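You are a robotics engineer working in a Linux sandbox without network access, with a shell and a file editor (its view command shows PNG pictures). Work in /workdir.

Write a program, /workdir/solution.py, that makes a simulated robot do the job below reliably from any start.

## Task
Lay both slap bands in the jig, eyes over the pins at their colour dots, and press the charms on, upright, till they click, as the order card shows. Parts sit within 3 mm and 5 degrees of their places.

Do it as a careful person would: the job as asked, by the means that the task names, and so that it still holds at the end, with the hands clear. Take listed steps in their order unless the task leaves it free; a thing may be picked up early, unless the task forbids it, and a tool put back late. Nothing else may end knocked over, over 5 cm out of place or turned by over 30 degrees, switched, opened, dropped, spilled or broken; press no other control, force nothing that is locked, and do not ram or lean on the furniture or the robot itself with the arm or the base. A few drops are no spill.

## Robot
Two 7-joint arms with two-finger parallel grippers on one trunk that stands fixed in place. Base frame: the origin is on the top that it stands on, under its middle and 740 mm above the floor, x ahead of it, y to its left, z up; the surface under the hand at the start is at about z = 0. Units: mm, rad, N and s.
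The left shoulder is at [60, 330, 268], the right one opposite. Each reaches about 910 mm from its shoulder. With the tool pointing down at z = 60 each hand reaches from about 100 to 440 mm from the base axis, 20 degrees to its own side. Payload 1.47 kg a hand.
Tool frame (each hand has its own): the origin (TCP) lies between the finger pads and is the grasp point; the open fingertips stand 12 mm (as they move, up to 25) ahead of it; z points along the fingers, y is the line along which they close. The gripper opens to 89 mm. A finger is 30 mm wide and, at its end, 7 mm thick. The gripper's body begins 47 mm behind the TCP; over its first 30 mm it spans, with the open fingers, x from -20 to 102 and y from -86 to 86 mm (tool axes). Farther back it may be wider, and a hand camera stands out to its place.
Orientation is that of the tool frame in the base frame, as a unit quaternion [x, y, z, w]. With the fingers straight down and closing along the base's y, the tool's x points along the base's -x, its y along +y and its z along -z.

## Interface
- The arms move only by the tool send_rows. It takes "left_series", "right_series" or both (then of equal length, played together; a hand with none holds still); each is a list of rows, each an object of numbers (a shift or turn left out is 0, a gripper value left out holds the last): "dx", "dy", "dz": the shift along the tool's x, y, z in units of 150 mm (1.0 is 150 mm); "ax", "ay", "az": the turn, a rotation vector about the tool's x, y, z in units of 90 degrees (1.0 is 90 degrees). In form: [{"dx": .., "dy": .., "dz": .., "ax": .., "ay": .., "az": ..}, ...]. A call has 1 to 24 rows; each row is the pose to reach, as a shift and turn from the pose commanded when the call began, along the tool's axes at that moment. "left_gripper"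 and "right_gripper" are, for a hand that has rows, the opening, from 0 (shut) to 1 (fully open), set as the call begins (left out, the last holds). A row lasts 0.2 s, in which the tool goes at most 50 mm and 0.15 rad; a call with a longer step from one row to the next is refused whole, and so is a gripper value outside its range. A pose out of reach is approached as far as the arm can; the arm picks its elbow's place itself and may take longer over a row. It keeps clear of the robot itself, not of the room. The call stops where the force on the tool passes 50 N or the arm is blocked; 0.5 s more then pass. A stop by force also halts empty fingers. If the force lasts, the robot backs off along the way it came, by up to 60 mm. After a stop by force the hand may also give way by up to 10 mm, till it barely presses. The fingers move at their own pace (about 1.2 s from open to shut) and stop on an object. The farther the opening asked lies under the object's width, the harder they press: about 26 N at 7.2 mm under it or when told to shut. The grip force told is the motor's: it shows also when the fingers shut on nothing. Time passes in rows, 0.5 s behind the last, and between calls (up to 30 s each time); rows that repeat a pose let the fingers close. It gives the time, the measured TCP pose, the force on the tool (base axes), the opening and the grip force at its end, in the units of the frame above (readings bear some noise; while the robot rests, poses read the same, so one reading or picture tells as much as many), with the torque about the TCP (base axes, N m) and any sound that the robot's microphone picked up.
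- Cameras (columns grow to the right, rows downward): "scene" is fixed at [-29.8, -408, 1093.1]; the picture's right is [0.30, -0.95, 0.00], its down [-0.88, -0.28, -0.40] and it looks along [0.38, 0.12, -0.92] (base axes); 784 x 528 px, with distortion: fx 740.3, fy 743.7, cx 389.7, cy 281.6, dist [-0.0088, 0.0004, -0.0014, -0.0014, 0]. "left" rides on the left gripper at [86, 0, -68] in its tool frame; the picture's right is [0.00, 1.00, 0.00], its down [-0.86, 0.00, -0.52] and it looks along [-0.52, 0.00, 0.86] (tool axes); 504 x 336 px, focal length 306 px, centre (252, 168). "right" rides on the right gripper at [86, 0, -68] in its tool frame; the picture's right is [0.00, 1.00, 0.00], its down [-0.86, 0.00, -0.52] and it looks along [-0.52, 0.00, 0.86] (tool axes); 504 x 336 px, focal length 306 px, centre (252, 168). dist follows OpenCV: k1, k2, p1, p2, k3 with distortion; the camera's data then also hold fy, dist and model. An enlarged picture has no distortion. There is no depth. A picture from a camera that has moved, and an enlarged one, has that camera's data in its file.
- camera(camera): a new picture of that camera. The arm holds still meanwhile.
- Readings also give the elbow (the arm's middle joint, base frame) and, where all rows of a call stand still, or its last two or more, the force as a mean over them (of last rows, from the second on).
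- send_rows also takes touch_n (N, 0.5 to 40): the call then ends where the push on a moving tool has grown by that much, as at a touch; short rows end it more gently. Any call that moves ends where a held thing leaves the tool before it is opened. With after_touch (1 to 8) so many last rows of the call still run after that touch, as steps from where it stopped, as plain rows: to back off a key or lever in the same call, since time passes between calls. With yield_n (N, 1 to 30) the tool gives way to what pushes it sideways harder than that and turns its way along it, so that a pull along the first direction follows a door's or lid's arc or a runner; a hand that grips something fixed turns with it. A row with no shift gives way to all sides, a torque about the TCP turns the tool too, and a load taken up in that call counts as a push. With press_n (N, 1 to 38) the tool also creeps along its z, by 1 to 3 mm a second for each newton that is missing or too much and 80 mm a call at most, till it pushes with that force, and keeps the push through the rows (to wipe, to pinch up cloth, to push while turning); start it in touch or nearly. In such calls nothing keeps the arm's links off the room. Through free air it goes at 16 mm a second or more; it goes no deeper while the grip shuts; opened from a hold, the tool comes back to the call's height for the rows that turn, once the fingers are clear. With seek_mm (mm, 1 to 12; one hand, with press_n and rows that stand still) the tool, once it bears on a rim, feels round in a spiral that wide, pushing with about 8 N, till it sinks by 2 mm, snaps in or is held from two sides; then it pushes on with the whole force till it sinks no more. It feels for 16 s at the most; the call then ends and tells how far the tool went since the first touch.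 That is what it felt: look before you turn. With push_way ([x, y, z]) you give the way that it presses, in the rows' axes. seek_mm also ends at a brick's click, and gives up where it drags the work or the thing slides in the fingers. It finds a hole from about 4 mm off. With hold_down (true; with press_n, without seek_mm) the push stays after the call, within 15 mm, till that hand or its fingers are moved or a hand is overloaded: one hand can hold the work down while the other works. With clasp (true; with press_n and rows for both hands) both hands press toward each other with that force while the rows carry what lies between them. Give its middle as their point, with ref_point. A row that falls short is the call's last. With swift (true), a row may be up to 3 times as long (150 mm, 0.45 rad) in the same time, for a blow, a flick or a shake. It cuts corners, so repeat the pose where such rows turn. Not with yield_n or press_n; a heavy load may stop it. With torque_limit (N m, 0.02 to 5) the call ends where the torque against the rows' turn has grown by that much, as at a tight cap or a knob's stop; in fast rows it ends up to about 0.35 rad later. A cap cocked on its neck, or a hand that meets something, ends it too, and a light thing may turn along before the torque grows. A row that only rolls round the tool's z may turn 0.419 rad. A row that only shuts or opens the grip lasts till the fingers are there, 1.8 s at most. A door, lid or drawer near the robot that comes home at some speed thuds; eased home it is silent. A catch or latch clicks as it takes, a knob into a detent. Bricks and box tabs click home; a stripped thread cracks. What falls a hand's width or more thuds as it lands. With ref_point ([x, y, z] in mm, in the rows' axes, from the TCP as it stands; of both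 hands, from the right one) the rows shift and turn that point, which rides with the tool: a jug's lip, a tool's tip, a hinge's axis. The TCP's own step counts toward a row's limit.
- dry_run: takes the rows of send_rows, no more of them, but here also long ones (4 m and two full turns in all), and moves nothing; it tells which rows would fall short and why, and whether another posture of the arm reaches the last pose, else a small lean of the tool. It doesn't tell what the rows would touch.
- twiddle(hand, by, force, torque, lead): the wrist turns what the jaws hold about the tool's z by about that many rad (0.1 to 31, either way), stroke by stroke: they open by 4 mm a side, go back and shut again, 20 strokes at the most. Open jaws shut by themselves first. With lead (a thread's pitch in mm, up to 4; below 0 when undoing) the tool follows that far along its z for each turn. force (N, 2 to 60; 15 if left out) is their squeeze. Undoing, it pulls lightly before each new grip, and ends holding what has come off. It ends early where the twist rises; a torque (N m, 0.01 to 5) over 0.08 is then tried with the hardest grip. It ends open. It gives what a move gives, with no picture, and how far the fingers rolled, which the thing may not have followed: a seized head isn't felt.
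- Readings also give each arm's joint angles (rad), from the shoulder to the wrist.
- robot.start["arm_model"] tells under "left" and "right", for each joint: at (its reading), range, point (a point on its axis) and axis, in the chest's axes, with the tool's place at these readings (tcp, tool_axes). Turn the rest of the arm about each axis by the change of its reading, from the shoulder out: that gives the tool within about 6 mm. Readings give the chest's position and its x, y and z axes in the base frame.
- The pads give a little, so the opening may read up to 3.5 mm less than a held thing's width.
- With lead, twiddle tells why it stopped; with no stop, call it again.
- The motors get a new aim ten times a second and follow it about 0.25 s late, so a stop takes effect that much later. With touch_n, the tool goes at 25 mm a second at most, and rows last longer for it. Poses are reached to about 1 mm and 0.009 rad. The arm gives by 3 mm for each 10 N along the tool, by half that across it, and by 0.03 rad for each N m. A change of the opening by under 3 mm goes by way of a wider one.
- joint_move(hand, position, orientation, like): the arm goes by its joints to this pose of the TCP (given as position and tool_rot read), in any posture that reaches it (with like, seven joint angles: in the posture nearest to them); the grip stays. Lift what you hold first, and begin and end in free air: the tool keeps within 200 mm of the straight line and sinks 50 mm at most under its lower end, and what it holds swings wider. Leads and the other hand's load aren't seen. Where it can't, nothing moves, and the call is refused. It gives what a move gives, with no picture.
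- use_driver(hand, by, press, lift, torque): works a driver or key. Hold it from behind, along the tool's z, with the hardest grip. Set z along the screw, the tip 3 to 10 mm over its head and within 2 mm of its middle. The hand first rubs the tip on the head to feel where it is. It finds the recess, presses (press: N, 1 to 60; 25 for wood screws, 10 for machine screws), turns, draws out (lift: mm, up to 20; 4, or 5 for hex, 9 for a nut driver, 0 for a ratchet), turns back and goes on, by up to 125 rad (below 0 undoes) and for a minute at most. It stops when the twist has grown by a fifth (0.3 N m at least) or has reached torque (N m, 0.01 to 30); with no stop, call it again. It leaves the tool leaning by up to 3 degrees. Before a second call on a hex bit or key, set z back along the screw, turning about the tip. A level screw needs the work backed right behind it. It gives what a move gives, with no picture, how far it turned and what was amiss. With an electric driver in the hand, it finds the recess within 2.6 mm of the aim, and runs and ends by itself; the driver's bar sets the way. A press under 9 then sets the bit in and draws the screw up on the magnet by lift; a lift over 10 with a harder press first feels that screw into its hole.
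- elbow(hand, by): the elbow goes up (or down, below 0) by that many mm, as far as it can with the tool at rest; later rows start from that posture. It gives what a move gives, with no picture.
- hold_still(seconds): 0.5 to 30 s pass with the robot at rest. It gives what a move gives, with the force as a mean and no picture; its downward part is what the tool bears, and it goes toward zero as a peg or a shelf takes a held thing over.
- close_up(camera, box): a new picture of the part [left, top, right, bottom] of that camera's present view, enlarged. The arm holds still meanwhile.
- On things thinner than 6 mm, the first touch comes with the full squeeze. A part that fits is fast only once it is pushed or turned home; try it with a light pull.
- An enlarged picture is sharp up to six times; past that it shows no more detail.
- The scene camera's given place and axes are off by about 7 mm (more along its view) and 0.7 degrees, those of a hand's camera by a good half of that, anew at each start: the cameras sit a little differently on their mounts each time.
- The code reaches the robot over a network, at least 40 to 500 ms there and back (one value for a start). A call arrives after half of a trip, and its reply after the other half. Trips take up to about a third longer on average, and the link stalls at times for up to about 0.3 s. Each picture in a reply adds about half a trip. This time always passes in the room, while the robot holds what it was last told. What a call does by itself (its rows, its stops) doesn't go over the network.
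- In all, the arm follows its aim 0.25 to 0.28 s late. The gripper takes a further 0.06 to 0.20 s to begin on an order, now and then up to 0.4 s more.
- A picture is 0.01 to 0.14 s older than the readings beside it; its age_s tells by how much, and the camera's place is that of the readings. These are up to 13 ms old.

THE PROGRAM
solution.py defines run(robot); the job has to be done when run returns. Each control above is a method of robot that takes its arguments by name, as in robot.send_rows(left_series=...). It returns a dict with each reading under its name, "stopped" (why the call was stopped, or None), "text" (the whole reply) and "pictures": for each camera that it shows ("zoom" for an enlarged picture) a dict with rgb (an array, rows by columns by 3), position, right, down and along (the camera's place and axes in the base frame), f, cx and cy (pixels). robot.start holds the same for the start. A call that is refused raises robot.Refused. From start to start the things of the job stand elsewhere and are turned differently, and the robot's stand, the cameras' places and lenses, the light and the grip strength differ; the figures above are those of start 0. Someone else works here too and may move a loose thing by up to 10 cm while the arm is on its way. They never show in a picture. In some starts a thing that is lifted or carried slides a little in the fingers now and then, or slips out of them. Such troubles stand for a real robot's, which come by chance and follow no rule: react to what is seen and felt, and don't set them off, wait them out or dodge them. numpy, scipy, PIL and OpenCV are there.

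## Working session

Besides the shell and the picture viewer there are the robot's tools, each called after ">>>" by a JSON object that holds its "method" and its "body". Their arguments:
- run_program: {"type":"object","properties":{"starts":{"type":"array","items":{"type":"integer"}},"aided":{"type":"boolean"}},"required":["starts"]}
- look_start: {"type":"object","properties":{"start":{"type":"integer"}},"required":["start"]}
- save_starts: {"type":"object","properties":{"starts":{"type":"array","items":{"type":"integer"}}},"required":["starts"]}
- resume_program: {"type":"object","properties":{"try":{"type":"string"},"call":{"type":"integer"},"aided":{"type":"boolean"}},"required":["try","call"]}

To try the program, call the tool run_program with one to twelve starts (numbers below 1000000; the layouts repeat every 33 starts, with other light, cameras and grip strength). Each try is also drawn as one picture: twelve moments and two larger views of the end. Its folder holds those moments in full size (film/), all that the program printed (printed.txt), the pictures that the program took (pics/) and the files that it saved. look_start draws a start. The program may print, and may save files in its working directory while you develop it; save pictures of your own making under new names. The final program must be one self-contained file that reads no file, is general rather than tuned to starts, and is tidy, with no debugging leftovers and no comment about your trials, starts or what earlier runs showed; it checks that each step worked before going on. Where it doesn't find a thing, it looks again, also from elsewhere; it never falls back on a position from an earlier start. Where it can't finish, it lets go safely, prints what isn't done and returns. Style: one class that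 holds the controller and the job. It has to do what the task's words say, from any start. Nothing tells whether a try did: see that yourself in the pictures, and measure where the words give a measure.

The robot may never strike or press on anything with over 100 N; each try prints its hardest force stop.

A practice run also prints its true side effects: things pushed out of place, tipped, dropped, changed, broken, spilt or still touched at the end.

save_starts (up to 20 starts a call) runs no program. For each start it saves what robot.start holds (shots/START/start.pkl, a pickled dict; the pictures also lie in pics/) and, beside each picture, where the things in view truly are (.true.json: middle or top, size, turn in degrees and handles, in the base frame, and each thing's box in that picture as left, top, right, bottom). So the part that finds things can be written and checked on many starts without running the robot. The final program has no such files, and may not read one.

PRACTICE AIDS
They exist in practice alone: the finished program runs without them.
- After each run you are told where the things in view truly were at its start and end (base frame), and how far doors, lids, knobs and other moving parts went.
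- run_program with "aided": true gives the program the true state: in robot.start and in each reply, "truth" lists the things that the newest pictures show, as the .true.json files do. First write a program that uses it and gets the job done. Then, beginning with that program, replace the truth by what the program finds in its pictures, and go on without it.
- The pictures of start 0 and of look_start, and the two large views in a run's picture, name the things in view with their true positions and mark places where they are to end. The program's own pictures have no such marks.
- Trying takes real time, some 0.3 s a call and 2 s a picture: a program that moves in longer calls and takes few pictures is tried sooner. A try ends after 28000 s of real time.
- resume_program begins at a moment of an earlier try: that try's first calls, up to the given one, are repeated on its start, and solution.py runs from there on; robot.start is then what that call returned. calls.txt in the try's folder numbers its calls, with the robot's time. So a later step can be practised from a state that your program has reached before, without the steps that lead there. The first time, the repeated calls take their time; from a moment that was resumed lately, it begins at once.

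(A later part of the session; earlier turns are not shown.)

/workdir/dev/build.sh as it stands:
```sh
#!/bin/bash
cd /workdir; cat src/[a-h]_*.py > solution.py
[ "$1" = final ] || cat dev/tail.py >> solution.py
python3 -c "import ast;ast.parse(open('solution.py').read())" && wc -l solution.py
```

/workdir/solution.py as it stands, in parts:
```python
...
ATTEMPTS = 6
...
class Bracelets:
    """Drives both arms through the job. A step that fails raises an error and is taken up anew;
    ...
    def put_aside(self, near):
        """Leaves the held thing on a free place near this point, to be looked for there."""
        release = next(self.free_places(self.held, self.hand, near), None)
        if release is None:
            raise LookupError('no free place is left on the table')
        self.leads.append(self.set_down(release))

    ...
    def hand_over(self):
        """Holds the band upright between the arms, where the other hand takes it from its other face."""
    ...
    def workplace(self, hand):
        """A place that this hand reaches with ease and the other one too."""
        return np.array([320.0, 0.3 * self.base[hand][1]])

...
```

```bash
cd /workdir; sed -n 1,300p src/h_job.py
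```

```text
    # ------------------------------------------------------------ taking and leaving things

    def plans(self, hand, grasp, release, opening, cost, **more):
        """Yields the plan to carry a thing between these tool poses, if the hand can do so."""
        posture = self.posture_for(hand, grasp, release)
        if all(self.within(hand, pose, opening, posture) for pose in (grasp, release)):
            tight = max(0.0, 1 - min(self.slack(hand, pose, posture) for pose in (grasp, release)) / 15)
            yield Thing(hand=hand, grasp=grasp, release=release, opening=opening, posture=posture,
                        cost=cost + tight + 0.8 * abs(posture), **more)

    def choose(self, plans):
        def cost(plan):
            rolls = [self.roll(plan.hand, pose, plan.posture) for pose in (self.pose(plan.hand), plan.grasp, plan.release)]
            return plan.cost + 0.2 * np.abs(np.diff(rolls)).sum() + 0.6 * (plan.hand != self.hand)

        return min(plans, key=cost, default=None)

    def hover(self, plan, height=HOVER):
        self.use(plan.hand)
        self.travel(raised(plan.grasp, height - plan.grasp[2, 3]), plan.opening, plan.grasp, plan.posture)

    def take(self, thing, points, grasp, opening, width, shortfall=2.2):
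        """Comes down on a thing, to the grasp or a touch at most this far above it, and shuts the fingers."""
        self.move(raised(grasp, 14), 30, opening=opening)
        self.settle(raised(grasp, 14), [(0, 0, 0)], 1.2)
        for _ in range(3):
            if not self.move(grasp, 3, touch_n=5.0) or abs(self.pose()[2, 3] - grasp[2, 3]) < 1.0:
                break
        blocked = self.now['stopped'] and self.pose()[2, 3] - grasp[2, 3] > shortfall
        if not blocked:
            self.grip(width - 8)
        if blocked or abs(self.opening() - width + 0.5) > 3:
            self.barred += [(hand, grasp @ level((0, 0, 0), turn)) for hand, turn in product(SIDE, (0, np.pi))]
            self.leads.append(thing)
            self.grip(opening)
            raise RuntimeError('the fingers came down on something' if blocked else 'the thing is not in the fingers')
        self.held = Thing(grasp=inv(self.pose()) @ thing, points=points, width=width, opening=opening)
        self.held.grasp[1, 3] = 0

    def let_go(self):
        opening, self.held = self.held.opening, None
        self.grip(opening)
        self.move(raised(self.aim[self.hand], 20), 10)

    def free_places(self, held, hand, near, pitch=0.0):
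        """Tool poses that set a held thing down on bare table, those near this point first."""
        places = MAP[::13, ::13].reshape(-1, 2)
        places = places[on_map(self.room, places) > 38]
        others = np.reshape([charm.pose[:2, 3] for charm in self.charms + self.fallen], (-1, 2))
        load = carry(held.grasp, held.points)
        lowest = carry(tool((0, 0, 0), 0, pitch), np.vstack([load, finger_corners(held.width, 1)]))[:, 2].min()
        for place in places[np.argsort(norm(places - near[:2], axis=1))]:
            if (norm(others - place, axis=1) > 50).all() and not self.over_jig((*place, 0), 42):
                for roll in rad([120, -120, 90, -90, 150, -150] if pitch else [0, 60, -60, 120, -120]):
                    pose = tool((0, 0, 0.5 - lowest), self.bearing(hand, frame((*place, 0))) + roll, pitch)
                    pose[:2, 3] = place - carry(pose, load.mean(0))[:2]
                    body = carry(pose, np.vstack([hand_corners(held.opening), WRIST]))
                    if (on_map(self.room, carry(pose, load)).min() > 10 and on_map(self.room, body[body[:, 2] < 45]).min() > 0
                            and self.within(hand, pose, held.opening, 0, load)):
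                        yield pose

    def set_down(self, release):
        """Puts the held thing on the table and returns where it was left."""
        self.travel(raised(release, 22), onward=release)
        self.move(raised(release, -0.5), 3, touch_n=3.0)
        if self.pose()[2, 3] - release[2, 3] > 6:
            self.room = np.minimum(self.room, norm(MAP - release[:2, 3], axis=2))
            raise RuntimeError('the place was not free')
        left = self.pose() @ self.held.grasp
        self.let_go()
        return level((*left[:2, 3], 0), heading(left))

    def put_aside(self, near):
        """Leaves the held thing on a free place near this point, to be looked for there."""
        release = next(self.free_places(self.held, self.hand, near), None)
        if release is None:
            raise LookupError('no free place is left on the table')
        self.leads.append(self.set_down(release))

    def recover(self):
        """Leaves the working hand empty and off the work after a step has failed."""
        for attempt in range(5):
            try:
                if self.held and attempt < 3:
                    self.put_aside(self.pose()[:3, 3])
                elif self.held:
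                    self.leads.append(self.pose())
                    self.move(raised(self.pose(), 20 - self.pose()[2, 3]), 3, touch_n=3.0)
                    self.let_go()
                self.rise(HOVER)
                return
            except Exception as trouble:
                print('While recovering:', trouble)

    # ------------------------------------------------------------ bands

    @staticmethod
    def band_hold(band, x, yaw):
        """The tool pose, in a band's frame, that takes it by its edges; the fingertips pass it where they can."""
        backed = abs(abs(x) - RIDGE_X) < 22 or min(abs(band[2, 3] - BAND_THICK - floor) for floor in (0, JIG_TOP)) < 1.5
        return tool((x, 0, tip_reach(BAND_WIDTH) - BAND_THICK - (0.9 if backed else 2.3)), yaw)

    def band_plans(self, band, lane):
        for hand, x, yaw in product(SIDE, BAND_HOLDS, (0, np.pi)):
            hold = self.band_hold(band, x, yaw)
            cost = abs(x) / 50 + 0.3 * (x * np.cos(yaw) > 0) + 0.8 * (abs(abs(x) - RIDGE_X) < 22)
            yield from self.plans(hand, band @ hold, self.lane_pose(lane) @ hold, BAND_OPENING, cost, x=x, yaw=yaw)

    def lay_band(self, lane):
        """Finds a lane's band, takes it by its edges and lays it."""
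        band, lane.band = self.find_band(lane) if lane.band is None else lane.band, None
        if tilt(band) > np.pi / 2:
            self.turn_band(band)
            return
        band = level(band[:3, 3], heading(band)) if abs(band[2, 0]) < rad(2) and tilt(band) < LEANING else band
        plan = self.choose(self.band_plans(band, lane))
        if plan is None:
            raise LookupError('no hand reaches both the band and its lane')
        self.hover(plan, 120)
        view = self.look()
        found = self.fit_band([view], lane, band, (2, 2, 1.5, .5, .5, 1))
        if found.score < 0.5 or apart(found.pose, band) > 5:
            self.leads.append(band)
            raise RuntimeError('the band is no longer where it was seen')
        floors = [JIG_TOP] if self.over_jig(found.pose[:3, 3]) else [0.0, REST_TOP]
        band = laid_flat(view, found.pose, np.add(floors, BAND_THICK))
        self.take(band, BAND_BODY, band @ self.band_hold(band, plan.x, plan.yaw), BAND_OPENING, BAND_WIDTH)
        if not any(self.seat_band(lane, feel) for feel in (False, False, True, True)):
            raise RuntimeError('the band did not go down over its pin')
        lane.laid = True
        self.let_go()

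    def turn_band(self, band):
        """Turns over a band that has fallen on its face: one hand lifts it and the other lays it down."""
        back = level(carry(band, (0, 0, -BAND_THICK)), heading(band)) @ frame(turn=(0, -np.arcsin(band[2, 0]), 0))
        plan = self.choose(plan for hand, x, yaw in product(SIDE, BAND_HOLDS, (0, np.pi))
                           for pose in [back @ tool((x, 0, tip_reach(BAND_WIDTH) - 12), yaw)]
                           for plan in self.plans(hand, pose, pose, BAND_OPENING, abs(x) / 50))
        if plan is None:
            raise LookupError('no hand reaches the fallen band')
        self.hover(plan)
        self.take(back, BAND_BODY, plan.grasp, BAND_OPENING, BAND_WIDTH, 7.5)
        self.hand_over()
        self.put_aside(self.workplace(self.hand))

    def hand_over(self):
        """Holds the band upright between the arms, where the other hand takes it from its other face."""
        giver, held = self.hand, self.held
        offset = np.copysign(56.0, held.grasp[0, 3])
        waiting = {hand: tool((350, side * 170, 220), -side * np.pi / 2) for hand, side in SIDE.items()}
        giving = tool((350, SIDE[giver] * 20, 220 - offset / 2), heading(waiting[giver]), np.pi / 2)
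        taking = giving @ frame((offset, 0, held.grasp[2, 3] - 6.5 + tip_reach(BAND_WIDTH)), (np.pi, 0, 0))
        self.travel(waiting[giver], posture=0)
        self.travel(giving)
        with self.other_hand():
            self.travel(waiting[self.hand], BAND_OPENING, posture=0)
            self.travel(taking @ frame((0, 0, -60)))
            self.move(taking @ frame((0, 0, -20)), 20)
            self.settle(taking @ frame((0, 0, -20)), [(0, 0, 0)], 1.2)
            if self.move(taking, 4, touch_n=4.0):
                self.grip(BAND_WIDTH - 8)
        if abs(self.opening(OTHER[giver]) - BAND_WIDTH) < 3.5:
            self.hand, held.grasp = OTHER[giver], inv(self.pose(OTHER[giver])) @ self.pose() @ held.grasp
        with self.other_hand():
            self.grip(BAND_OPENING)
            self.move(self.aim[self.hand] @ frame((0, 0, -70)), 20)
            self.move(waiting[self.hand])
            self.park(self.hand)
        self.move(waiting[self.hand])
        if self.hand == giver:
            raise RuntimeError('the other hand did not get hold of the band')

    def seat_band(self, lane, feel):
        """Measures the held band and the jig, then lowers the eye over the pin. Returns whether it went down."""
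        above = raised(self.lane_pose(lane), 70) @ inv(self.held.grasp)
        inward, ahead = -lane.y * self.jig[:3, 1], (50 + self.held.grasp[0, 3]) * above[:3, 0]
        stations = [frame(shift) @ above for shift in (inward + ahead, ahead, inward)]
        self.travel(next((pose for pose in stations if self.slack(self.hand, pose, self.posture[self.hand]) > 5), above))
        view = self.look()
        guess = view.tool @ self.held.grasp
        fits = [self.fit_band([view], lane, guess @ frame((slid, 0, 0)), (3, 1.5, 1, .4, 2, 2)) for slid in (0, -6, 6, -12, 12)]
        band = max(fits, key=lambda result: result.score - apart(result.pose, guess) / 100)
        if band.score < 0.5:
            raise RuntimeError('the band is not seen in the hand')
        self.held.grasp = inv(view.tool) @ band.pose
        hide(view, carry(band.pose, BAND_BODY), 1.5)
        self.follow_jig(view)
        seated = self.lane_pose(lane) @ inv(self.held.grasp)
        lowest = JIG_TOP + tip_reach(BAND_WIDTH)
        seated = raised(seated, max(0.0, lowest - seated[2, 3]))
        self.travel(raised(seated, 11), onward=seated)
        self.settle(raised(seated, 11), carry(self.held.grasp, [(EYE_X, 0, 0), (GUIDES[0, 0], 0, 0)]), 0.45)
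        self.move(raised(seated, -0.5), 1.5, touch_n=3.0)
        if feel and self.pose()[2, 3] - seated[2, 3] > 2.2:
            self.play({self.hand: [self.aim[self.hand]] * 2}, press_n=4.0, seek_mm=3.0)
        return self.pose()[2, 3] - seated[2, 3] < 2.2

    def check_band(self, lane):
        """Looks from both sides whether a band and its charms lie right; where the band does not, notes how it lies."""
        views, verdicts, ends = [], [], np.array([(EYE_X, 0, 0), (GUIDES[0, 0], 0, 0)])
        for side in (1, -1):
            views.append(self.look_down_on(self.lane_pose(lane)[:3, 3], 220, heading(self.jig) + side * np.pi / 2, 2 * np.pi, 0.0))
            self.follow_jig(views[-1])
            found = self.laid_band(views[-1], lane)
            misses = carry(inv(self.lane_pose(lane)) @ found.pose, ends) - ends
            verdicts.append(found.agree[0] > 0.6 and max(end_marks(found)) >= 5 and np.abs(misses[:, :2]).max() < 2.0)
        filled = [slot for slot in self.slots if slot.lane is lane and slot.charm]
        lane.laid = lane.done = any(verdicts) if filled else all(verdicts)
        for slot in filled:
            askew = self.measure_on_stud(slot, self.slot_pose(slot))
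            slot.done = slot.done and askew is not None and abs(askew) < rad(4)
        if not lane.done:
            found = self.fit_band(views, lane, self.lane_pose(lane), (4, 4, 3, 2, 2, 2), (7, 5, 3, 2, 1, 0.7))
            if found.score > 0.6 and min(end_marks(found)) >= 5:
                lane.band = found.pose
            else:
                self.leads.append(self.lane_pose(lane))

    # ------------------------------------------------------------ bringing charms

    def jig_points(self, near):
        """Points (x, y, top) of the jig and of all that stands on it round a place, but for a stud right there."""
        points = [lattice(np.linspace(-140, 140, 71), np.linspace(-75, 75, 31), [0])]
        points += [guide + lattice((-4, 0, 4), (-3.5, 3.5), [4]) for guide in GUIDES]
        for lane in self.lanes:
            points += [lattice(np.arange(-114, 115, 4), lane.y + np.array([-12, 0, 12]), [BAND_THICK])]
            points += [disc_points((EYE_X, lane.y), 8.0, [2.5])]
        for slot in self.slots:
            if apart(self.slot_pose(slot), near) > 8:
                top, radii = (BAND_THICK + CHARM_THICK, (5, 10)) if slot.charm else (BAND_THICK + 5, [3])
                points.append(disc_points((slot.x, slot.lane.y), top, radii))
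        points = carry(self.jig, np.vstack(points))
        return points[norm(points[:, :2] - near[:2, 3], axis=1) < 45]

    def obstacles(self, charm):
        gaps = norm(self.spots[:, :2] - charm.pose[:2, 3], axis=1)
        others = [disc_points(place, BOARD_TOP + CHARM_THICK) for place in self.spots[(gaps > 20) & (gaps < 60)]]
        return np.vstack([charm.clutter, self.jig_points(charm.pose)] + others)

    @staticmethod
    def charm_grasp(charm, yaw, offset=0.0):
        """The tool pose that takes a charm at this pose with this yaw, the charm this far off the pads' middle."""
        middle = carry(charm, CHARM_MIDDLE)
        tips = middle[2] - 2.0 if tilt(charm) < LEANING else max(middle[2] - 2.0, BOARD_TOP + 1.5)
        return tool((*middle[:2], tips + tip_reach(CHARM_WIDTH)), yaw) @ frame((-offset, 0, 0))

    def holds(self, slot):
        """The ways in which a hand could hold a charm that sits on this stud; across the band is best."""
        seat, holds = self.slot_pose(slot), []
        obstacles = self.jig_points(seat)
        for turn, offset in product(rad(np.arange(0, 360, 15)), (0, 6, -6)):
            pose = self.charm_grasp(seat, heading(seat) + turn, offset)
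            if not underfoot(pose, obstacles):
                cost = 0.6 * abs(np.sin(turn)) + abs(offset) / 8
                holds += [plan for hand in SIDE
                          for plan in self.plans(hand, pose, pose, CHARM_OPENING, cost, slot=slot, offset=offset)]
        return holds

    def charm_plans(self, charm, holds):
        """Ways to take a flat charm so that it comes upright into one of these holds."""
        obstacles = self.obstacles(charm)
        for hold, fold in product(holds, range(charm.design.folds * (tilt(charm.pose) < LEANING))):
            turn = heading(hold.release) - heading(self.jig) + 2 * np.pi * fold / charm.design.folds
            grasp = self.charm_grasp(charm.pose, heading(charm.pose) + turn, hold.offset)
            if not underfoot(grasp, obstacles):
                yield from self.plans(hold.hand, grasp, hold.release, CHARM_OPENING, hold.cost, slot=hold.slot)

    def relay_plans(self, charm, holds):
        """Ways to bring a charm to a free place on the table from which it can go into one of these holds."""
        obstacles, best = self.obstacles(charm), sorted(holds, key=lambda hold: hold.cost)[:6]
        leaning = tilt(charm.pose) > LEANING
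        turns = rad([0, 10, -10, 180, 170, 190] if leaning else np.arange(0, 360, 15))
        for hand in SIDE:
            grasps = [plan for turn, offset in product(turns, (0, 7, -7))
                      for pose in [self.charm_grasp(charm.pose, facing(charm.pose) + turn, offset)]
                      for cost in [underfoot(pose, obstacles) + abs(offset) / 10 + leaning * (abs(np.sin(turn)) + 0.3 * abs(turn))]
                      for plan in self.plans(hand, pose, pose, CHARM_OPENING, cost)]
            for plan in sorted(grasps, key=lambda plan: plan.cost)[:3]:
                held = self.would_hold(plan.grasp, charm)
                for release in islice(self.free_places(held, hand, self.workplace(best[0].hand)), 150):
                    after = self.charm_at(charm.design, release @ held.grasp)
                    relays = list(self.plans(hand, plan.grasp, release, CHARM_OPENING, plan.cost, slot=None))
                    if relays and any(self.charm_plans(after, best)):
                        yield from relays
                        break

    def workplace(self, hand):
        """A place that this hand reaches with ease and the other one too."""
        return np.array([320.0, 0.3 * self.base[hand][1]])

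    @staticmethod
    def would_hold(grasp, charm):
        return Thing(grasp=inv(grasp) @ charm.pose, points=CHARM_BODY, width=CHARM_WIDTH, opening=CHARM_OPENING)

    @staticmethod
    def charm_at(design, pose):
        return Thing(design=design, pose=level((*pose[:2, 3], CHARM_THICK), heading(pose)), clutter=np.empty((0, 3)))

    def plan_charm(self, charm, slots):
```

```bash
cd /workdir; sed -n 300,600p src/h_job.py; cat dev/tail.py
```

```text
    def plan_charm(self, charm, slots):
        holds = [hold for slot in slots for hold in self.holds(slot)]
        plan = holds and (self.choose(self.charm_plans(charm, holds)) or self.choose(self.relay_plans(charm, holds)))
        if not plan:
            raise LookupError('no hand can take this charm to its stud')
        return plan

    def forget(self, charm):
        self.charms = [other for other in self.charms if other is not charm]
        self.spots = self.spots[norm(self.spots[:, :2] - charm.pose[:2, 3], axis=1) > 20]

    def bring_charm(self, charm, slots):
        """Sets a charm on one of these studs, by way of a free place if need be."""
        looks = 0
        for _ in range(10):
            plan = self.plan_charm(charm, slots)
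            there = plan.hand == self.hand and plan.posture == self.posture[self.hand] and apart(self.pose(), plan.grasp) < 30
            if looks and there and norm(turn_between(self.pose(), plan.grasp)) < 0.6:
                self.forget(charm)
                self.take(charm.pose, CHARM_BODY, plan.grasp, CHARM_OPENING, CHARM_WIDTH)
                if plan.slot:
                    self.seat_charm(charm, plan)
                    return
                charm, looks = self.charm_at(charm.design, self.set_down(plan.release)), 0
                self.charms.append(charm)
                continue
            self.hover(plan)
            if looks < 2:
                self.forget(charm)
                expected, charm, looks = charm.pose, self.measure_charm(charm.design, charm.pose[:3, 3]), looks + 1
                if charm is None:
                    self.leads.append(expected)
                    raise RuntimeError('a charm is no longer where it was seen')
                for slot in self.slots:
                    if slot.design is charm.design and not slot.charm and apart(self.slot_pose(slot), charm.pose) < 2.5:
                        slot.charm = charm
                        return
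                self.charms.append(charm)
        raise RuntimeError('the charm could not be brought into a good grasp')

    def tip_plans(self, charm):
        """Ways to take a fallen charm and let it go on a free place, tipped toward lying face up."""
        obstacles, middle, lean = self.obstacles(charm), carry(charm.pose, CHARM_MIDDLE), tilt(charm.pose)
        if lean > np.pi - LEANING:
            turns, pitches, bite = np.arange(0, 360, 30), (-13, 64), (-3, 0, 0.2)
        elif lean > rad(120):
            turns, pitches, bite = (0, 180), (0, 60), (-4, 0, 1.5)
        else:
            turns, pitches, bite = (0, 180), (0, 50), (-5, 0, 4.0)
        for hand, turn in product(SIDE, turns):
            grasp = tool(middle, facing(charm.pose) + rad(turn), rad(pitches[0])) @ frame((-bite[0], 0, bite[2] - tip_reach(CHARM_WIDTH)))
            cost = underfoot(grasp, obstacles) / 3 + 6 * (len(turns) == 2 and turn > 0)
            if self.within(hand, grasp, CHARM_OPENING, self.posture_for(hand, grasp)):
                releases = self.free_places(self.would_hold(grasp, charm), hand, self.workplace(hand), rad(pitches[1]))
                for release in islice(releases, 12):
                    yield from self.plans(hand, grasp, release, CHARM_OPENING, cost)

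    def right_charm(self, charm):
        """Looks from two sides at a charm that has fallen on its edge or its face, and tips it on by a quarter turn."""
        views, ahead = [], facing(charm.pose)
        for turn in (0, np.pi):
            middle = carry(charm.pose, CHARM_MIDDLE)
            top = self.look_down_on(middle, 190, ahead + turn, 2 * np.pi, rad(-10))
            views.append(self.look(middle, 3.0))
        charm.pose = find_fallen(views, middle)
        if charm.pose is None:
            raise RuntimeError('what seemed a fallen charm is none')
        lift = min(CHARM_LEVELS - CHARM_THICK - carry(charm.pose, CHARM_BODY)[:, 2].min(), key=abs)
        charm.pose = raised(charm.pose, lift * (abs(lift) < 3.4))
        charm.clutter = self.clutter(top, charm.pose)
        plan = self.choose(self.tip_plans(charm))
        if plan is None:
            raise LookupError('no hand can tip the fallen charm')
        self.hover(plan)
        self.forget(charm)
        self.take(charm.pose, CHARM_BODY, plan.grasp, CHARM_OPENING, CHARM_WIDTH)
        self.leads.append(self.set_down(plan.release))

    # ------------------------------------------------------------ putting charms on

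    def find_stud(self, slot, held=None):
        """The pose in which this stud's charm is to end, from a picture of its band under the hand."""
        view = self.look()
        if held is not None:
            hide(view, carry(held, CHARM_BODY))
        found = self.laid_band(view, slot.lane)
        seat = level(carry(found.pose, (slot.x, 0, CHARM_THICK)), heading(found.pose))
        if found.agree[0] < 0.6 or found.score < 0.3 or apart(seat, self.slot_pose(slot)) > 4:
            slot.lane.done = False
            raise RuntimeError('the band is not seen in its place')
        self.note_jig(frame(0.5 * (seat - self.slot_pose(slot))[:3, 3]) @ self.jig)
        return seat

    @staticmethod
    def askew(design, pose, seat):
        return wrap(heading(pose) - heading(seat), 2 * np.pi / design.folds)

    def measure_held(self, charm):
        """Measures how the charm sits in the fingers; if it has slid, its height and lean are left free."""
        guess = self.pose() @ self.held.grasp
        view = self.look(guess[:3, 3], 4.0)
        found = refit(view, charm, guess, (1.5, 1.5, .1, .5, .5, 4), (2.0, 1.2, 0.7, 0.5, 0.4))
        if not found.sure or found.score < 0.7 or apart(found.pose, guess) > 1.8:
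            found = max((refit(view, charm, frame(view.tool[:3, :3] @ slid) @ guess, (3, 3, 3, 8, 8, 8), (2.5, 1.5, 1, 0.6, 0.4))
                         for slid in lattice((-4, 0, 4), [0], (0, 3))), key=lambda result: result.score)
        if not found.sure or tilt(found.pose) > LEANING:
            raise RuntimeError('the charm has shifted in the fingers')
        self.held.grasp = inv(view.tool) @ found.pose
        return found.pose

    def seat_charm(self, charm, plan):
        """Lowers the held charm onto its stud, upright, and lets go of it."""
        seated, self.stud = plan.release, plan.slot
        self.stud.clicked = False
        for _ in range(3):
            self.travel(raised(seated, 48), onward=seated)
            held = self.measure_held(charm)
            seat = self.find_stud(self.stud, held)
            charm.pose = level(seat[:3, 3], heading(held) - self.askew(charm.design, held, seat))
            seated = charm.pose @ inv(self.held.grasp)
            if underfoot(seated, self.jig_points(seat), 0.0):
                raise RuntimeError('the charm has turned in the fingers')
            self.move(raised(seated, 8), 15)
            self.settle(raised(seated, 8), [self.held.grasp[:3, 3]], 0.5)
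            self.move(raised(seated, -0.5), 1.2, touch_n=4.0)
            if not self.stud.clicked and self.pose()[2, 3] - seated[2, 3] > 2.5:
                self.play({self.hand: [self.aim[self.hand]] * 2}, press_n=6.0, seek_mm=3.0)
            if self.stud.clicked or self.pose()[2, 3] - seated[2, 3] < 2.5:
                self.stud.charm = charm
                self.let_go()
                return
        raise RuntimeError('the charm did not go down over its stud')

    def measure_on_stud(self, slot, seat):
        """By how much the charm on this stud stands askew, or None if it is not seen there."""
        charm, view = slot.charm, self.look(seat[:3, 3], 4.0)
        found = max((refit(view, charm, level(seat[:3, 3], heading(charm.pose) + turn), (2, 2, .3, .5, .5, 8), (2.5, 1.5, 1, 0.6, 0.4))
                     for turn in rad([0, 12, -12, 24, -24, 36, -36])), key=lambda result: result.likeness + result.score)
        if not found.sure or apart(found.pose, seat) > 3:
            return None
        charm.pose = level((*found.pose[:2, 3], seat[2, 3]), heading(found.pose))
        return self.askew(charm.design, found.pose, seat)

    def twist(self, charm, hold, by):
        """Turns a charm on its stud."""
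        start, end = (self.charm_grasp(charm.pose, heading(hold.grasp) + side * by / 2, hold.offset) for side in (-1, 1))
        self.take(charm.pose, CHARM_BODY, start, CHARM_OPENING, CHARM_WIDTH)
        self.move(end @ inv(start) @ self.aim[self.hand], torque_limit=0.3)
        charm.pose = level(charm.pose[:3, 3], heading(charm.pose) + by)
        self.let_go()

    def press(self, charm, hold, force):
        """Presses a charm down with the shut fingertips."""
        touching = tool(charm.pose[:3, 3] + (0, 0, tip_reach(0)), heading(hold.grasp)) @ frame((-0.4 * hold.offset, 0, 0))
        self.move(raised(touching, 12), 15, opening=0.0)
        self.move(raised(touching, 3), 5)
        self.move(raised(touching, -force / 2.2), 1.5, touch_n=force)
        self.move(raised(self.aim[self.hand], 12), 6)

    def fasten(self, slot):
        """Sees to it that the charm on this stud stands upright and has clicked."""
        pushes, self.stud = list(PUSHES), slot
        for _ in range(8):
            hold = self.choose(self.holds(slot))
            if hold is None:
                raise LookupError('no hand reaches the charm on its stud')
            self.hover(hold, hold.grasp[2, 3] + 48)
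            askew = self.measure_on_stud(slot, self.find_stud(slot))
            if askew is None:
                slot.charm = None
                self.leads.append(self.slot_pose(slot))
                raise RuntimeError('the charm is not seen on its stud')
            if abs(askew) > rad(3.5 if slot.clicked else 2.0):
                self.twist(slot.charm, hold, -np.clip(askew, -rad(24), rad(24)))
            elif slot.clicked:
                slot.done, slot.failures = True, 0
                return
            elif pushes:
                self.press(slot.charm, hold, pushes.pop(0))
            else:
                break
        raise RuntimeError('the charm would not stand upright' if slot.clicked else 'the charm did not click')

    def next_charm(self, slots):
        """Deals with a charm that the order still needs: first one astray on the jig, then those for cramped studs."""
        def room(slot):
            return min(NEAR, *(norm(self.spoke(hand, self.slot_pose(slot))) for hand in SIDE))

        def rank(charm):
            return (not self.over_jig(charm.pose[:3, 3]), min(room(slot) for slot in slots if slot.design is charm.design),
                    norm(self.spoke(self.hand, charm.pose)) > FAR, apart(charm.pose, self.jig))

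        charm = min((c for c in self.charms if any(slot.design is c.design for slot in slots)), key=rank, default=None)
        if self.fallen and self.tips < 2 * ATTEMPTS and (charm is None or self.over_jig(self.fallen[-1].pose[:3, 3])):
            self.tips += 1
            self.right_charm(self.fallen.pop())
            return
        if charm is None:
            self.survey(for_charms=True)
            for slot in slots:
                slot.failures += 2 * all(other.design is not slot.design for other in self.charms)
            return
        slots = [slot for slot in slots if slot.design is charm.design]
        for slot in slots:
            slot.failures += 1
        self.bring_charm(charm, [slot for slot in slots if room(slot) == min(map(room, slots))])
        for slot in slots:
            slot.failures = 0

    # ------------------------------------------------------------ the whole job

    def step(self):
        """Does the next thing that is missing. Returns False when nothing is left that can be done."""
        lanes = [lane for lane in self.lanes if not lane.done and (lane.laid or lane.failures < ATTEMPTS)]
        slots = [slot for slot in self.slots if slot.lane.done and not slot.done and slot.failures < ATTEMPTS]
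        loose = [slot for slot in slots if slot.charm]
        if not self.jig_known:
            self.find_jig()
        elif not self.slots:
            self.read_card()
        elif len(self.calibrated) < 2:
            self.calibrate(min(set(SIDE) - self.calibrated, key=lambda hand: hand != self.hand))
        elif self.table is None:
            self.map_table()
        elif lanes:
            lanes[0].failures += not lanes[0].laid
            (self.check_band if lanes[0].laid else self.lay_band)(lanes[0])
        elif loose:
            loose[0].failures += 2
            self.fasten(loose[0])
        elif slots and self.leads:
            self.search(self.leads.pop()[:3, 3])
        elif slots:
            self.next_charm(slots)
        elif not self.reviewed:
            self.reviewed = True
            for part in self.lanes + self.slots:
                part.failures = 0
            for lane in self.lanes:
                lane.done = False
        else:
            return False
        return True

    def run(self):
        setbacks = record = 0
        while setbacks < 20:
            try:
                if not self.step():
                    break
            except Exception as trouble:
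                print('Setback:', trouble)
                setbacks += 1
                self.recover()
                if isinstance(trouble, LookupError):
                    self.barred.clear()
            progress = sum(part.done for part in self.lanes + self.slots)
            if progress > record:
                setbacks, record = 0, progress
        for hand in SIDE:
            try:
                self.park(hand)
            except Exception as trouble:
                print('While parking:', trouble)
        missing = [] if self.slots else ['reading the order card']
        missing += [f'band {index + 1}' for index, lane in enumerate(self.lanes) if not lane.done]
        missing += [f'charm {index % 7 + 1} of band {index // 7 + 1}' for index, slot in enumerate(self.slots) if not slot.done]
        print('Not done: ' + ', '.join(missing) if missing else 'Both bands are laid and all charms are on.')


def run(robot):
    Bracelets(robot).run()


# ---- development recorder ----
import pickle as _pk, sys as _sys, time as _time, traceback as _tb
def _six(T): return ' '.join(f'{v:.1f}' for v in [*T[:3,3]])+f' y{np.degrees(heading(T)):.2f} t{np.degrees(min(tilt(T),np.pi-tilt(T))):.1f}'
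_SKIP=('play','move','look','run','step','_step','call','go','try_routes','<genexpr>','<listcomp>','fit','fit_band','laid_band','_wrapped','<module>','_refit')
def _who(n=2): return '/'.join([f.name for f in _tb.extract_stack()[:-1] if f.name not in _SKIP][-n:])
class _Rec:
    def __init__(s,robot):
        s.r=robot;s.start=robot.start;s.Refused=robot.Refused;s.f=open('rec.pkl','wb');s.n=0;s.t0=_time.time();_pk.dump(('start',{},dict(robot.start)),s.f)
    def __getattr__(s,name):
        def call(**k):
            s.n+=1;st=_who()
            try: r=getattr(s.r,name)(**k)
            except s.Refused as x:
                print(f'#{s.n} {name} REFUSED {st} {x}');_pk.dump((name,k,str(x)),s.f);raise
            _pk.dump((name,k,{a:b for a,b in dict(r).items() if a!='pictures' or name=='close_up'}),s.f);s.f.flush()
            ex=[l[:260] for l in r['text'].split('\n') if l and not l.startswith(('time','left_','right_','chest','head')) and 'allow a turn' not in l]
            if name=='send_rows':
                o={a:b for a,b in k.items() if 'series' not in a}
                print(f"#{s.n} t{r['time']} {st} "+' '.join(f"{h[0].upper()}{len(k[h+'_series'])} {r[h+'_position']} F{r[h+'_wrist_force']} w{r[h+'_width']}" for h in SIDE if h+'_series' in k),{a.split('_')[-1] if 'grip' in a else a:round(b,2) for a,b in o.items()} or '',ex or '')
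            elif name=='joint_move':
                print(f"#{s.n} t{r['time']} JOINT {_who(3)} {k['hand']} like{np.round(k['like'],1).tolist()} got{np.round(r[k['hand']+'_joint angles'],1).tolist()}",ex or '')
            elif name=='dry_run':
                if 'short' in r['text']: print(f'#{s.n} dry {st}',ex)
            else: print(f"#{s.n} pic {st} {k.get('camera')} {k.get('box')}")
            return r
        return call
_fit,_size=fit,size_up
def fit(views,model,*a,**k):
    r=_fit(views,model,*a,**k);who=_who(1)
    if who not in('fit_charm','size_up','read_design','locate_band','locate_jig','measure_on_stud','find_fallen','find_rim','refit'):
        print(f"   fit {who} {'JIG' if model is JIG else 'BAND' if hasattr(model,'colour') else 'charm'} {_six(r.pose)} d{np.round(carry(inv(a[0]),r.pose[:3,3]),1)} s{r.score:.2f} {np.round(r.agree,1).tolist()}"+(f' seat {_six(r.seat)}' if k.get('calibrate') else ''))
    return r
def _idx(d): return [x is d for x in _job.designs].index(True)
def size_up(view,charm):
    r=_size(view,charm);print(f"   charm {_idx(charm.design)} {_six(r.pose)} s{r.score:.3f} rim{r.rim:.2f} k{r.printed[0,0]:.3f} {np.round(r.printed[:2,3],2)}");return r
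_ff,_refit=find_fallen,refit
def find_fallen(views,place):
    r=_ff(views,place)
    if r is not None: print(f"   FALLEN {len(views)} {np.round(carry(r,CHARM_MIDDLE),1)} tilt{np.degrees(tilt(r)):.0f} facing{np.degrees(facing(r)):.0f} marks {markings(views,r):.2f} {markings(views,r@frame(2*CHARM_MIDDLE,(np.pi,0,0))):.3f}")
    return r
def refit(view,charm,guess,*a):
    r=_refit(view,charm,guess,*a)
    if 'measure_on_stud' not in _who(1): print(f"   refit {_six(r.pose)} d{np.round(carry(inv(guess),r.pose[:3,3]),1)} s{r.score:.2f} like{r.likeness:.2f} {np.round(r.agree,1).tolist()}")
    return r
def _spy(name,show):
    old=getattr(Bracelets,name)
    def _wrapped(self,*a,**k):
        t=_time.process_time();r=old(self,*a,**k);print(f'   {name}',show(self,r,*a),f'cpu{_time.process_time()-t:.1f}');return r
    setattr(Bracelets,name,_wrapped)
_slot=lambda s,slot:[x is slot for x in s.slots].index(True)
_spy('measure_on_stud',lambda s,r,slot,seat:f'slot{_slot(s,slot)} d{_idx(slot.design)} '+('UNSEEN' if r is None else f'askew{np.degrees(r):.2f} off{np.round(carry(inv(s.slot_pose(slot)),slot.charm.pose[:3,3])[:2],1)} clicked{slot.clicked}'))
_spy('plan_charm',lambda s,r,c,slots:f"d{_idx(c.design)} {r.hand} p{r.posture} cost{r.cost:.1f} {'slot%d'%_slot(s,r.slot) if r.slot else 'RELAY'} {_six(r.grasp)} > {_six(r.release)}")
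_spy('find_band',lambda s,r,lane:_six(r))
_spy('check_band',lambda s,r,lane:lane.done)
_spy('survey',lambda s,r,*a:sorted(_idx(c.design) for c in s.charms))
_oldstep=Bracelets.step
def _step(self):
    try: return _oldstep(self)
    except (RuntimeError,LookupError) as x:
        if type(x) in (IndexError,KeyError): print("BUG",_tb.format_exc())
        raise
    except Exception:
        print('BUG',_tb.format_exc());raise
Bracelets.step=_step
def run(robot):
    global _job
    out=_sys.stdout;_sys.stdout=open('log.txt','w',buffering=1);t0=_time.time()
    try:
        _job=Bracelets(_Rec(robot));_job.run()
    except Exception:
        print(_tb.format_exc())
    print('real',round(_time.time()-t0),'sim',_job.now['time'])
    _sys.stdout=out
    L=open('log.txt').read().split('\n');print('\n'.join(l[:110] for l in L[:-3] if l.startswith(('Setback','While')))[-400:]);print('\n'.join(L[-3:]))
```

```bash
sleep 45; cat /tmp/plan.txt; cd /workdir; cat dev/an.py; cat /tmp/show.py
```

```text
0 ['l0 x0 c0.6', 'l0 x0 c0.0', 'r0 x44 c1.4', 'r0 x0 c0.0'] [7, 7, 7, 28, 28, 28, 4, 62, 28, 28, 28, 28, 28, 4] 1 0.0 0.01 ['band jig', 'slap band']
1 ['l0 x0 c0.0', 'l0 x0 c0.0', 'r1 x20 c1.5', 'r1 x20 c1.5'] [4, 60, 26, 26, 26, 28, 20, 62, 28, 28, 28, 28, 28, 4] 4 0.0 0.01 
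2 ['l0 x0 c0.0', 'l0 x0 c0.0', 'r0 x0 c0.0', 'r0 x0 c0.0'] [26, 28, 63, 28, 28, 28, 28, 28, 4, 28, 28, 28, 26, 4] 4 0.0 0.01 
3 ['l0 x0 c0.5', 'l0 x0 c0.5', 'l0 x0 c0.0', 'l0 x0 c0.0'] [1, 28, 4, 59, 26, 26, 26, 26, 19, 26, 9, 9, 13, 16] 1 0.0 0.01 
4 ['l0 x0 c0.0', 'l0 x0 c0.0', 'r1 x0 c0.8', 'r1 x0 c0.8'] [61, 28, 28, 26, 26, 26, 4, 58, 26, 26, 26, 26, 26, 4] 4 0.0 0.01 
5 ['l0 x0 c0.0', 'l0 x0 c0.0'] [61, 28, 28, 26, 26, 26, 4, 58, 26, 26, 26, 26, 26, 4] 4 0.0 0.01 
6 ['l0 x0 c0.3', 'l0 x0 c0.3'] [4, 59, 26, 26, 26, 26, 26, 4, 26, 21, 23, 23, 23, 16] 4 0.0 0.01 
7 ['l0 x0 c0.0', 'l0 x0 c0.0', 'r1 x-20 c1.2', 'r0 x0 c0.9'] [1, 1, 19, 28, 26, 55, 23, 23, 16, 55, 23, 26, 26, 19] 1 0.0 0.01 
8 ['l1 x0 c0.8', 'l1 x0 c0.8', 'l0 x0 c0.0', 'r0 x0 c0.0'] [1, 28, 4, 59, 26, 26, 28, 28, 20, 58, 23, 26, 26, 19] 1 0.0 0.01 
9 ['l0 x0 c0.1', 'l0 x0 c0.1', 'r0 x0 c0.6', 'r0 x0 c0.6'] [61, 28, 28, 26, 26, 26, 4, 58, 26, 26, 26, 26, 26, 4] 4 0.0 0.01 
10 ['l0 x0 c0.0', 'l0 x0 c0.0', 'r1 x0 c0.9', 'r1 x0 c0.9'] [60, 28, 28, 28, 28, 28, 4, 60, 28, 28, 28, 28, 28, 4] 4 0.0 0.01 
11 ['l0 x0 c0.0', 'l0 x0 c0.0', 'r0 x20 c0.7', 'r0 x0 c0.9'] [4, 26, 26, 60, 26, 26, 26, 26, 16, 2, 59, 26, 26, 19] 2 0.0 0.01 
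12 ['l0 x0 c0.0', 'l0 x0 c0.0', 'r0 x20 c0.8', 'r0 x0 c1.0'] [4, 26, 26, 60, 26, 26, 26, 26, 16, 2, 59, 26, 26, 19] 2 0.0 0.01 
13 ['l-1 x0 c0.8', 'l-1 x0 c0.8', 'r0 x44 c1.0', 'l-1 x44 c1.7'] [1, 1, 7, 14, 28, 27, 58, 23, 23, 17, 28, 23, 23, 16] 1 0.0 0.01 
14 ['l0 x0 c0.0', 'l0 x0 c0.0', 'r1 x0 c0.8', 'r1 x0 c0.8'] [1, 1, 7, 19, 26, 27, 58, 23, 23, 17, 60, 26, 26, 19] 1 0.0 0.01 
15 ['l0 x0 c0.0', 'l0 x0 c0.0', 'l0 x0 c0.0', 'l0 x0 c0.0'] [1, 28, 60, 28, 28, 28, 28, 28, 4, 59, 26, 28, 28, 20] 1 0.0 0.01 
16 ['l0 x0 c0.3', 'l0 x0 c0.0', 'l0 x0 c0.0', 'l0 x0 c0.0'] [15, 26, 26, 26, 26, 26, 4, 63, 28, 28, 28, 28, 28, 4] 4 0.0 0.01 
17 ['l1 x0 c0.8', 'l1 x0 c0.8'] [64, 26, 24, 23, 23, 23, 3, 62, 28, 26, 26, 26, 26, 4] 3 0.0 0.01 
18 ['l0 x0 c0.0', 'l0 x0 c0.0', 'r1 x20 c1.2', 'r1 x20 c1.2'] [61, 58, 26, 26, 23, 23, 23, 3, 22, 22, 22, 22, 22, 3] 3 0.0 0.01 
19 ['r0 x44 c1.1', 'r0 x44 c1.1', 'r1 x70 c3.3', 'r1 x70 c3.3'] [59, 26, 28, 28, 28, 28, 4, 61, 28, 28, 28, 28, 28, 4] 4 0.0 0.01 
20 ['r0 x0 c0.3', 'r0 x0 c0.3', 'r1 x0 c0.8', 'r1 x0 c0.8'] [61, 28, 28, 28, 28, 28, 4, 61, 28, 28, 28, 28, 28, 4] 4 0.0 0.01 
21 ['l0 x44 c1.2', 'l0 x44 c1.2', 'r-1 x0 c0.8', 'r-1 x0 c0.8'] [58, 23, 23, 23, 23, 23, 3, 60, 26, 23, 23, 23, 23, 3] 3 0.0 0.01 
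22 ['l0 x0 c0.0', 'l0 x0 c0.0', 'r1 x0 c0.8', 'r1 x0 c0.8'] [36, 28, 64, 28, 28, 28, 28, 28, 4, 28, 28, 28, 26, 4] 4 0.0 0.01 
23 ['l0 x-70 c2.2', 'l0 x-70 c2.2', 'r1 x0 c0.8', 'r1 x0 c0.8'] [4, 26, 26, 60, 26, 26, 26, 26, 16, 2, 59, 26, 26, 19] 2 0.0 0.01 
24 ['l0 x0 c0.0', 'l0 x0 c0.0', 'r1 x0 c0.8', 'r1 x0 c0.8'] [63, 28, 28, 28, 28, 28, 4, 62, 28, 28, 28, 28, 28, 4] 4 0.0 0.01 
25 ['r0 x0 c0.0', 'r0 x0 c0.0', 'r1 x0 c0.8', 'r1 x0 c0.8'] [4, 28, 61, 28, 28, 28, 20, 61, 28, 28, 28, 28, 28, 4] 4 0.0 0.01 
26 ['l0 x0 c0.6', 'l0 x0 c0.6', 'l0 x0 c0.0', 'l0 x0 c0.0'] [29, 28, 26, 26, 26, 12, 2, 62, 28, 28, 28, 28, 28, 4] 2 0.0 0.01 
27 ['l0 x0 c0.3', 'l0 x0 c0.3', 'r1 x0 c0.8', 'r1 x0 c1.1'] [61, 58, 26, 26, 26, 26, 26, 4, 23, 23, 23, 23, 23, 3] 3 0.0 0.01 
28 ['l0 x0 c0.0', 'l0 x0 c0.2', 'r0 x0 c0.0', 'r0 x0 c0.0'] [4, 30, 28, 28, 28, 28, 20, 59, 26, 26, 26, 26, 26, 4] 4 0.0 0.01 
29 ['l0 x0 c0.0', 'l0 x0 c0.0', 'r0 x0 c0.2', 'r0 x0 c0.2'] [17, 28, 63, 28, 28, 28, 28, 28, 4, 28, 26, 26, 26, 4] 4 0.0 0.01 
30 ['r0 x0 c0.0', 'r0 x0 c0.0', 'r1 x0 c0.8', 'r1 x0 c0.8'] [62, 28, 28, 28, 28, 28, 4, 60, 26, 26, 26, 26, 28, 4] 4 0.0 0.01 
31 ['l0 x-20 c0.7', 'l-1 x0 c0.8'] [52, 28, 28, 28, 28, 26, 2, 62, 28, 28, 28, 28, 28, 4] 2 0.0 0.01 
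32 ['l0 x0 c0.0', 'l0 x0 c0.0', 'r1 x0 c0.8', 'r1 x0 c0.8'] [1, 19, 27, 4, 60, 26, 26, 19, 60, 28, 28, 28, 28, 20] 1 0.0 0.01 
import sys,re,glob
for d in sorted(glob.glob(f'/workdir/runs/{sys.argv[1]}_start*')):
    L=open(d+'/log.txt').read().split('\n')
    T='\n'.join(L)
    c=lambda p:len(re.findall(p,T))
    ask=[abs(float(x)) for x in re.findall(r'askew(-?[\d.]+)',T)]
    fs=[float(x) for x in re.findall(r'fit find_stud BAND .* s([\d.]+) ',T)]
    print('==',d.split('/')[-1],L[-2],'|',L[-3][:60],f"| survey {c('   survey ')} joint {c('JOINT')} refused {c('REFUSED')} relay {c('bring_charm/set_down')} seek {c('seek_mm')} press {c('fasten/press .*touch_n')} twist {c('torque_limit')} bandtry {c('seat_band .*touch_n')} chkF {c('check_band False')} pop {c('pop')} minstud {min(fs,default=0)}")
    for i,l in enumerate(L):
        if l.startswith(('Setback','While','BUG')): print('    ',i+1,l[:100])
import sys; sys.path.insert(0,'/workdir/dev')
from lib import *
def show(items,cols=3,out='/workdir/v/a.png'):
    ims=[]
    for run,ns in items:
        R=rec(run,set(ns))
        for n in ns:
            im=bgr(R,n); im=cv2.resize(im,(504,336),interpolation=cv2.INTER_AREA); cv2.putText(im,f'{run[-2:]} #{n}',(4,16),0,0.55,(0,0,255),2); ims.append(im)
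    while len(ims)%cols: ims.append(np.zeros_like(ims[0]))
    cv2.imwrite(out,np.vstack([np.hstack(ims[i:i+cols]) for i in range(0,len(ims),cols)]))
if __name__=='__main__':
    show([(a.split(':')[0],[int(x) for x in a.split(':')[1].split(',')]) for a in sys.argv[1:]])
```

```bash
cd /workdir; cat > dev/exp_flip.py <<'EOF'

_seat=Bracelets.seat_band
_flipped=[]
def _seat_band(self,lane,feel):
    if not any(l is lane for l in _flipped):
        _flipped.append(lane)
        self.hand_over()
        self.put_aside(self.workplace(self.hand))
        raise RuntimeError('EXPERIMENT flipped')
    return _seat(self,lane,feel)
Bracelets.seat_band=_seat_band
_step2=Bracelets.step
def _step3(self):
    if all(l.done or l.failures>=ATTEMPTS for l in self.lanes): return False
    return _step2(self)
Bracelets.step=_step3
EOF
dev/build.sh; cat dev/exp_flip.py >> solution.py
```

```text
1961 solution.py
```

>>> {"method": "run_program", "body": {"starts": [2,23,18]}}

```text
start 2: the program ran to its end; ended at 369 s after 251 calls; force stops 0; side effects: none; picture: runs/024_start2/film.png
truly, at the start (base frame, mm): band jig middle [283.0, -198.0, 14.0], turned -13.0 degrees; slap band middle [183.0, 34.0, 18.0], turned -56.0 degrees; slap band middle [164.0, -562.0, 18.0], turned -100.0 degrees; heart charm middle [464.0, -588.0, 5.0], turned 30.0 degrees; letter m charm middle [294.0, 233.0, 5.0], turned 154.0 degrees; letter a charm middle [353.0, -588.0, 12.0], turned 73.0 degrees; letter m charm middle [518.0, 95.0, 5.0], turned -109.0 degrees; letter a charm middle [283.0, -577.0, 12.0], turned -5.0 degrees; letter n charm middle [447.0, -46.0, 5.0], turned -79.0 degrees; heart charm middle [470.0, -465.0, 5.0], turned 128.0 degrees; star charm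 middle [325.0, 50.0, 12.0], turned -59.0 degrees; letter b charm middle [168.0, -717.0, 5.0], turned -88.0 degrees; letter r charm middle [408.0, 55.0, 12.0], turned -104.0 degrees; letter v charm middle [298.0, 118.0, 12.0], turned 105.0 degrees; letter o charm middle [285.0, -459.0, 12.0], turned 45.0 degrees; star charm middle [326.0, -1.0, 12.0], turned -100.0 degrees
truly, at the end (base frame, mm): band jig middle [283.0, -198.0, 14.0], turned -13.0 degrees; slap band middle [291.0, -163.0, 22.0], turned -13.0 degrees; slap band middle [275.0, -234.0, 22.0], turned -13.0 degrees; heart charm middle [464.0, -588.0, 5.0], turned 30.0 degrees; letter m charm middle [294.0, 233.0, 5.0], turned 154.0 degrees; letter a charm middle [353.0, -588.0, 12.0], turned 73.0 degrees; letter m charm middle [518.0, 95.0, 5.0], turned -109.0 degrees; letter a charm middle [283.0, -577.0, 12.0], turned -5.0 degrees; letter n charm middle [447.0, -46.0, 5.0], turned -79.0 degrees; heart charm middle [470.0, -465.0, 5.0], turned 128.0 degrees; star charm middle [326.0, 49.0, 12.0], turned -59.0 degrees; letter b charm middle [168.0, -717.0, 5.0], turned -88.0 degrees; letter r charm middle [408.0, 55.0, 12.0], turned -104.0 degrees; letter a charm middle [309.0, -535.0, 12.0], turned -66.0 degrees; letter v charm middle [342.0, 131.0, 12.0], turned 120.0 degrees; letter o charm middle [285.0, -459.0, 12.0], turned 45.0 degrees
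Setback: the thing slipped out of the fingers
Setback: the fingers came down on something
Setback: the thing is not in the fingers
Setback: the fingers came down on something
Setback: EXPERIMENT flipped
Setback: the thing slipped out of the fingers
Not done: charm 1 of band 1, charm 2 of band 1, charm 3 of band 1, charm 4 of band 1, charm 5 of band 1, charm 6 of band 1, charm 7 of band 1, charm 1 of band 2, charm 2 of band 2, charm 3 of band 2, charm 4 of band 2, charm 5 of band 2, charm 6 of band 2, charm 7 of band 2
real 419 sim 368.6

start 23: the program ran to its end; ended at 471 s after 261 calls; force stops 0; side effects: none; picture: runs/024_start23/film.png
truly, at the start (base frame, mm): band jig middle [303.0, -250.0, 14.0], turned -90.0 degrees; slap band middle [102.0, 20.0, 18.0], turned -79.0 degrees; slap band middle [152.0, -519.0, 18.0], turned -122.0 degrees; heart charm middle [367.0, -662.0, 12.0], turned 144.0 degrees; letter m charm middle [522.0, 172.0, 5.0], turned 122.0 degrees; letter a charm middle [408.0, -587.0, 12.0], turned -94.0 degrees; letter m charm middle [378.0, 124.0, 12.0], turned 96.0 degrees; letter a charm middle [282.0, -605.0, 5.0], turned -126.0 degrees; letter n charm middle [438.0, -118.0, 5.0], turned 175.0 degrees; heart charm middle [443.0, -449.0, 5.0], turned -60.0 degrees; star charm middle [310.0, 60.0, 12.0], turned -58.0 degrees; letter b charm middle [240.0, -653.0, 5.0], turned -91.0 degrees; letter r charm middle [447.0, 90.0, 5.0], turned 129.0 degrees; letter a charm middle [341.0, -545.0, 12.0], turned -68.0 degrees; letter v charm middle [310.0, 112.0, 12.0], turned -64.0 degrees; letter o charm middle [314.0, -491.0, 12.0], turned 19.0 degrees
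truly, at the end (base frame, mm): band jig middle [303.0, -250.0, 14.0], turned -90.0 degrees; slap band middle [339.0, -250.0, 22.0], turned -90.0 degrees; slap band middle [267.0, -251.0, 22.0], turned -90.0 degrees; heart charm middle [367.0, -662.0, 12.0], turned 144.0 degrees; letter m charm middle [522.0, 172.0, 5.0], turned 122.0 degrees; letter a charm middle [408.0, -587.0, 12.0], turned -94.0 degrees; letter m charm middle [378.0, 124.0, 12.0], turned 96.0 degrees; letter a charm middle [282.0, -605.0, 5.0], turned -126.0 degrees; letter n charm middle [438.0, -118.0, 5.0], turned 175.0 degrees; heart charm middle [443.0, -449.0, 5.0], turned -60.0 degrees; star charm middle [310.0, 60.0, 12.0], turned -58.0 degrees; letter b charm middle [240.0, -653.0, 5.0], turned -91.0 degrees; letter r charm middle [447.0, 90.0, 5.0], turned 129.0 degrees; letter a charm middle [341.0, -545.0, 12.0], turned -68.0 degrees; letter v charm middle [310.0, 112.0, 12.0], turned -64.0 degrees; letter o charm middle [314.0, -491.0, 12.0], turned 19.0 degrees
Setback: EXPERIMENT flipped
Setback: the thing slipped out of the fingers
Setback: no way to the next pose
Not done: charm 1 of band 1, charm 2 of band 1, charm 3 of band 1, charm 4 of band 1, charm 5 of band 1, charm 6 of band 1, charm 7 of band 1, charm 1 of band 2, charm 2 of band 2, charm 3 of band 2, charm 4 of band 2, charm 5 of band 2, charm 6 of band 2, charm 7 of band 2
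real 493 sim 470.8

start 18: the program ran to its end; ended at 420 s after 266 calls; force stops 0; side effects: none; picture: runs/024_start18/film.png
truly, at the start (base frame, mm): band jig middle [328.0, -240.0, 14.0], turned 11.0 degrees; slap band middle [143.0, 51.0, 18.0], turned -98.0 degrees; slap band middle [106.0, -501.0, 18.0], turned -58.0 degrees; heart charm middle [415.0, -736.0, 5.0], turned -99.0 degrees; letter m charm middle [373.0, 218.0, 5.0], turned -38.0 degrees; letter a charm middle [518.0, -512.0, 5.0], turned -134.0 degrees; letter m charm middle [446.0, 161.0, 5.0], turned -39.0 degrees; letter a charm middle [319.0, -601.0, 12.0], turned -71.0 degrees; letter n charm middle [485.0, -73.0, 5.0], turned -141.0 degrees; heart charm middle [312.0, -385.0, 5.0], turned 178.0 degrees; star charm middle [319.0, 15.0, 12.0], turned 30.0 degrees; letter b charm middle [243.0, -705.0, 5.0], turned -56.0 degrees; letter r charm middle [476.0, 41.0, 5.0], turned -3.0 degrees; letter a charm middle [348.0, -506.0, 12.0], turned -124.0 degrees; letter v charm middle [298.0, 133.0, 12.0], turned 66.0 degrees; letter o charm middle [288.0, -478.0, 12.0], turned 178.0 degrees
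truly, at the end (base frame, mm): band jig middle [328.0, -240.0, 14.0], turned 11.0 degrees; slap band middle [321.0, -204.0, 22.0], turned 11.0 degrees; slap band middle [334.0, -276.0, 22.0], turned 11.0 degrees; heart charm middle [415.0, -736.0, 5.0], turned -99.0 degrees; letter m charm middle [373.0, 218.0, 5.0], turned -38.0 degrees; letter a charm middle [518.0, -512.0, 5.0], turned -134.0 degrees; letter m charm middle [446.0, 161.0, 5.0], turned -39.0 degrees; letter a charm middle [319.0, -601.0, 12.0], turned -71.0 degrees; letter n charm middle [485.0, -73.0, 5.0], turned -141.0 degrees; heart charm middle [312.0, -385.0, 5.0], turned 178.0 degrees; star charm middle [319.0, 15.0, 12.0], turned 30.0 degrees; letter b charm middle [243.0, -705.0, 5.0], turned -56.0 degrees; letter r charm middle [476.0, 41.0, 5.0], turned -3.0 degrees; letter a charm middle [348.0, -506.0, 12.0], turned -124.0 degrees; letter v charm middle [298.0, 133.0, 12.0], turned 66.0 degrees; letter o charm middle [288.0, -478.0, 12.0], turned 178.0 degrees
Setback: EXPERIMENT flipped
Setback: no way to the next pose
Not done: charm 1 of band 1, charm 2 of band 1, charm 3 of band 1, charm 4 of band 1, charm 5 of band 1, charm 6 of band 1, charm 7 of band 1, charm 1 of band 2, charm 2 of band 2, charm 3 of band 2, charm 4 of band 2, charm 5 of band 2, charm 6 of band 2, charm 7 of band 2
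real 448 sim 420.1
```

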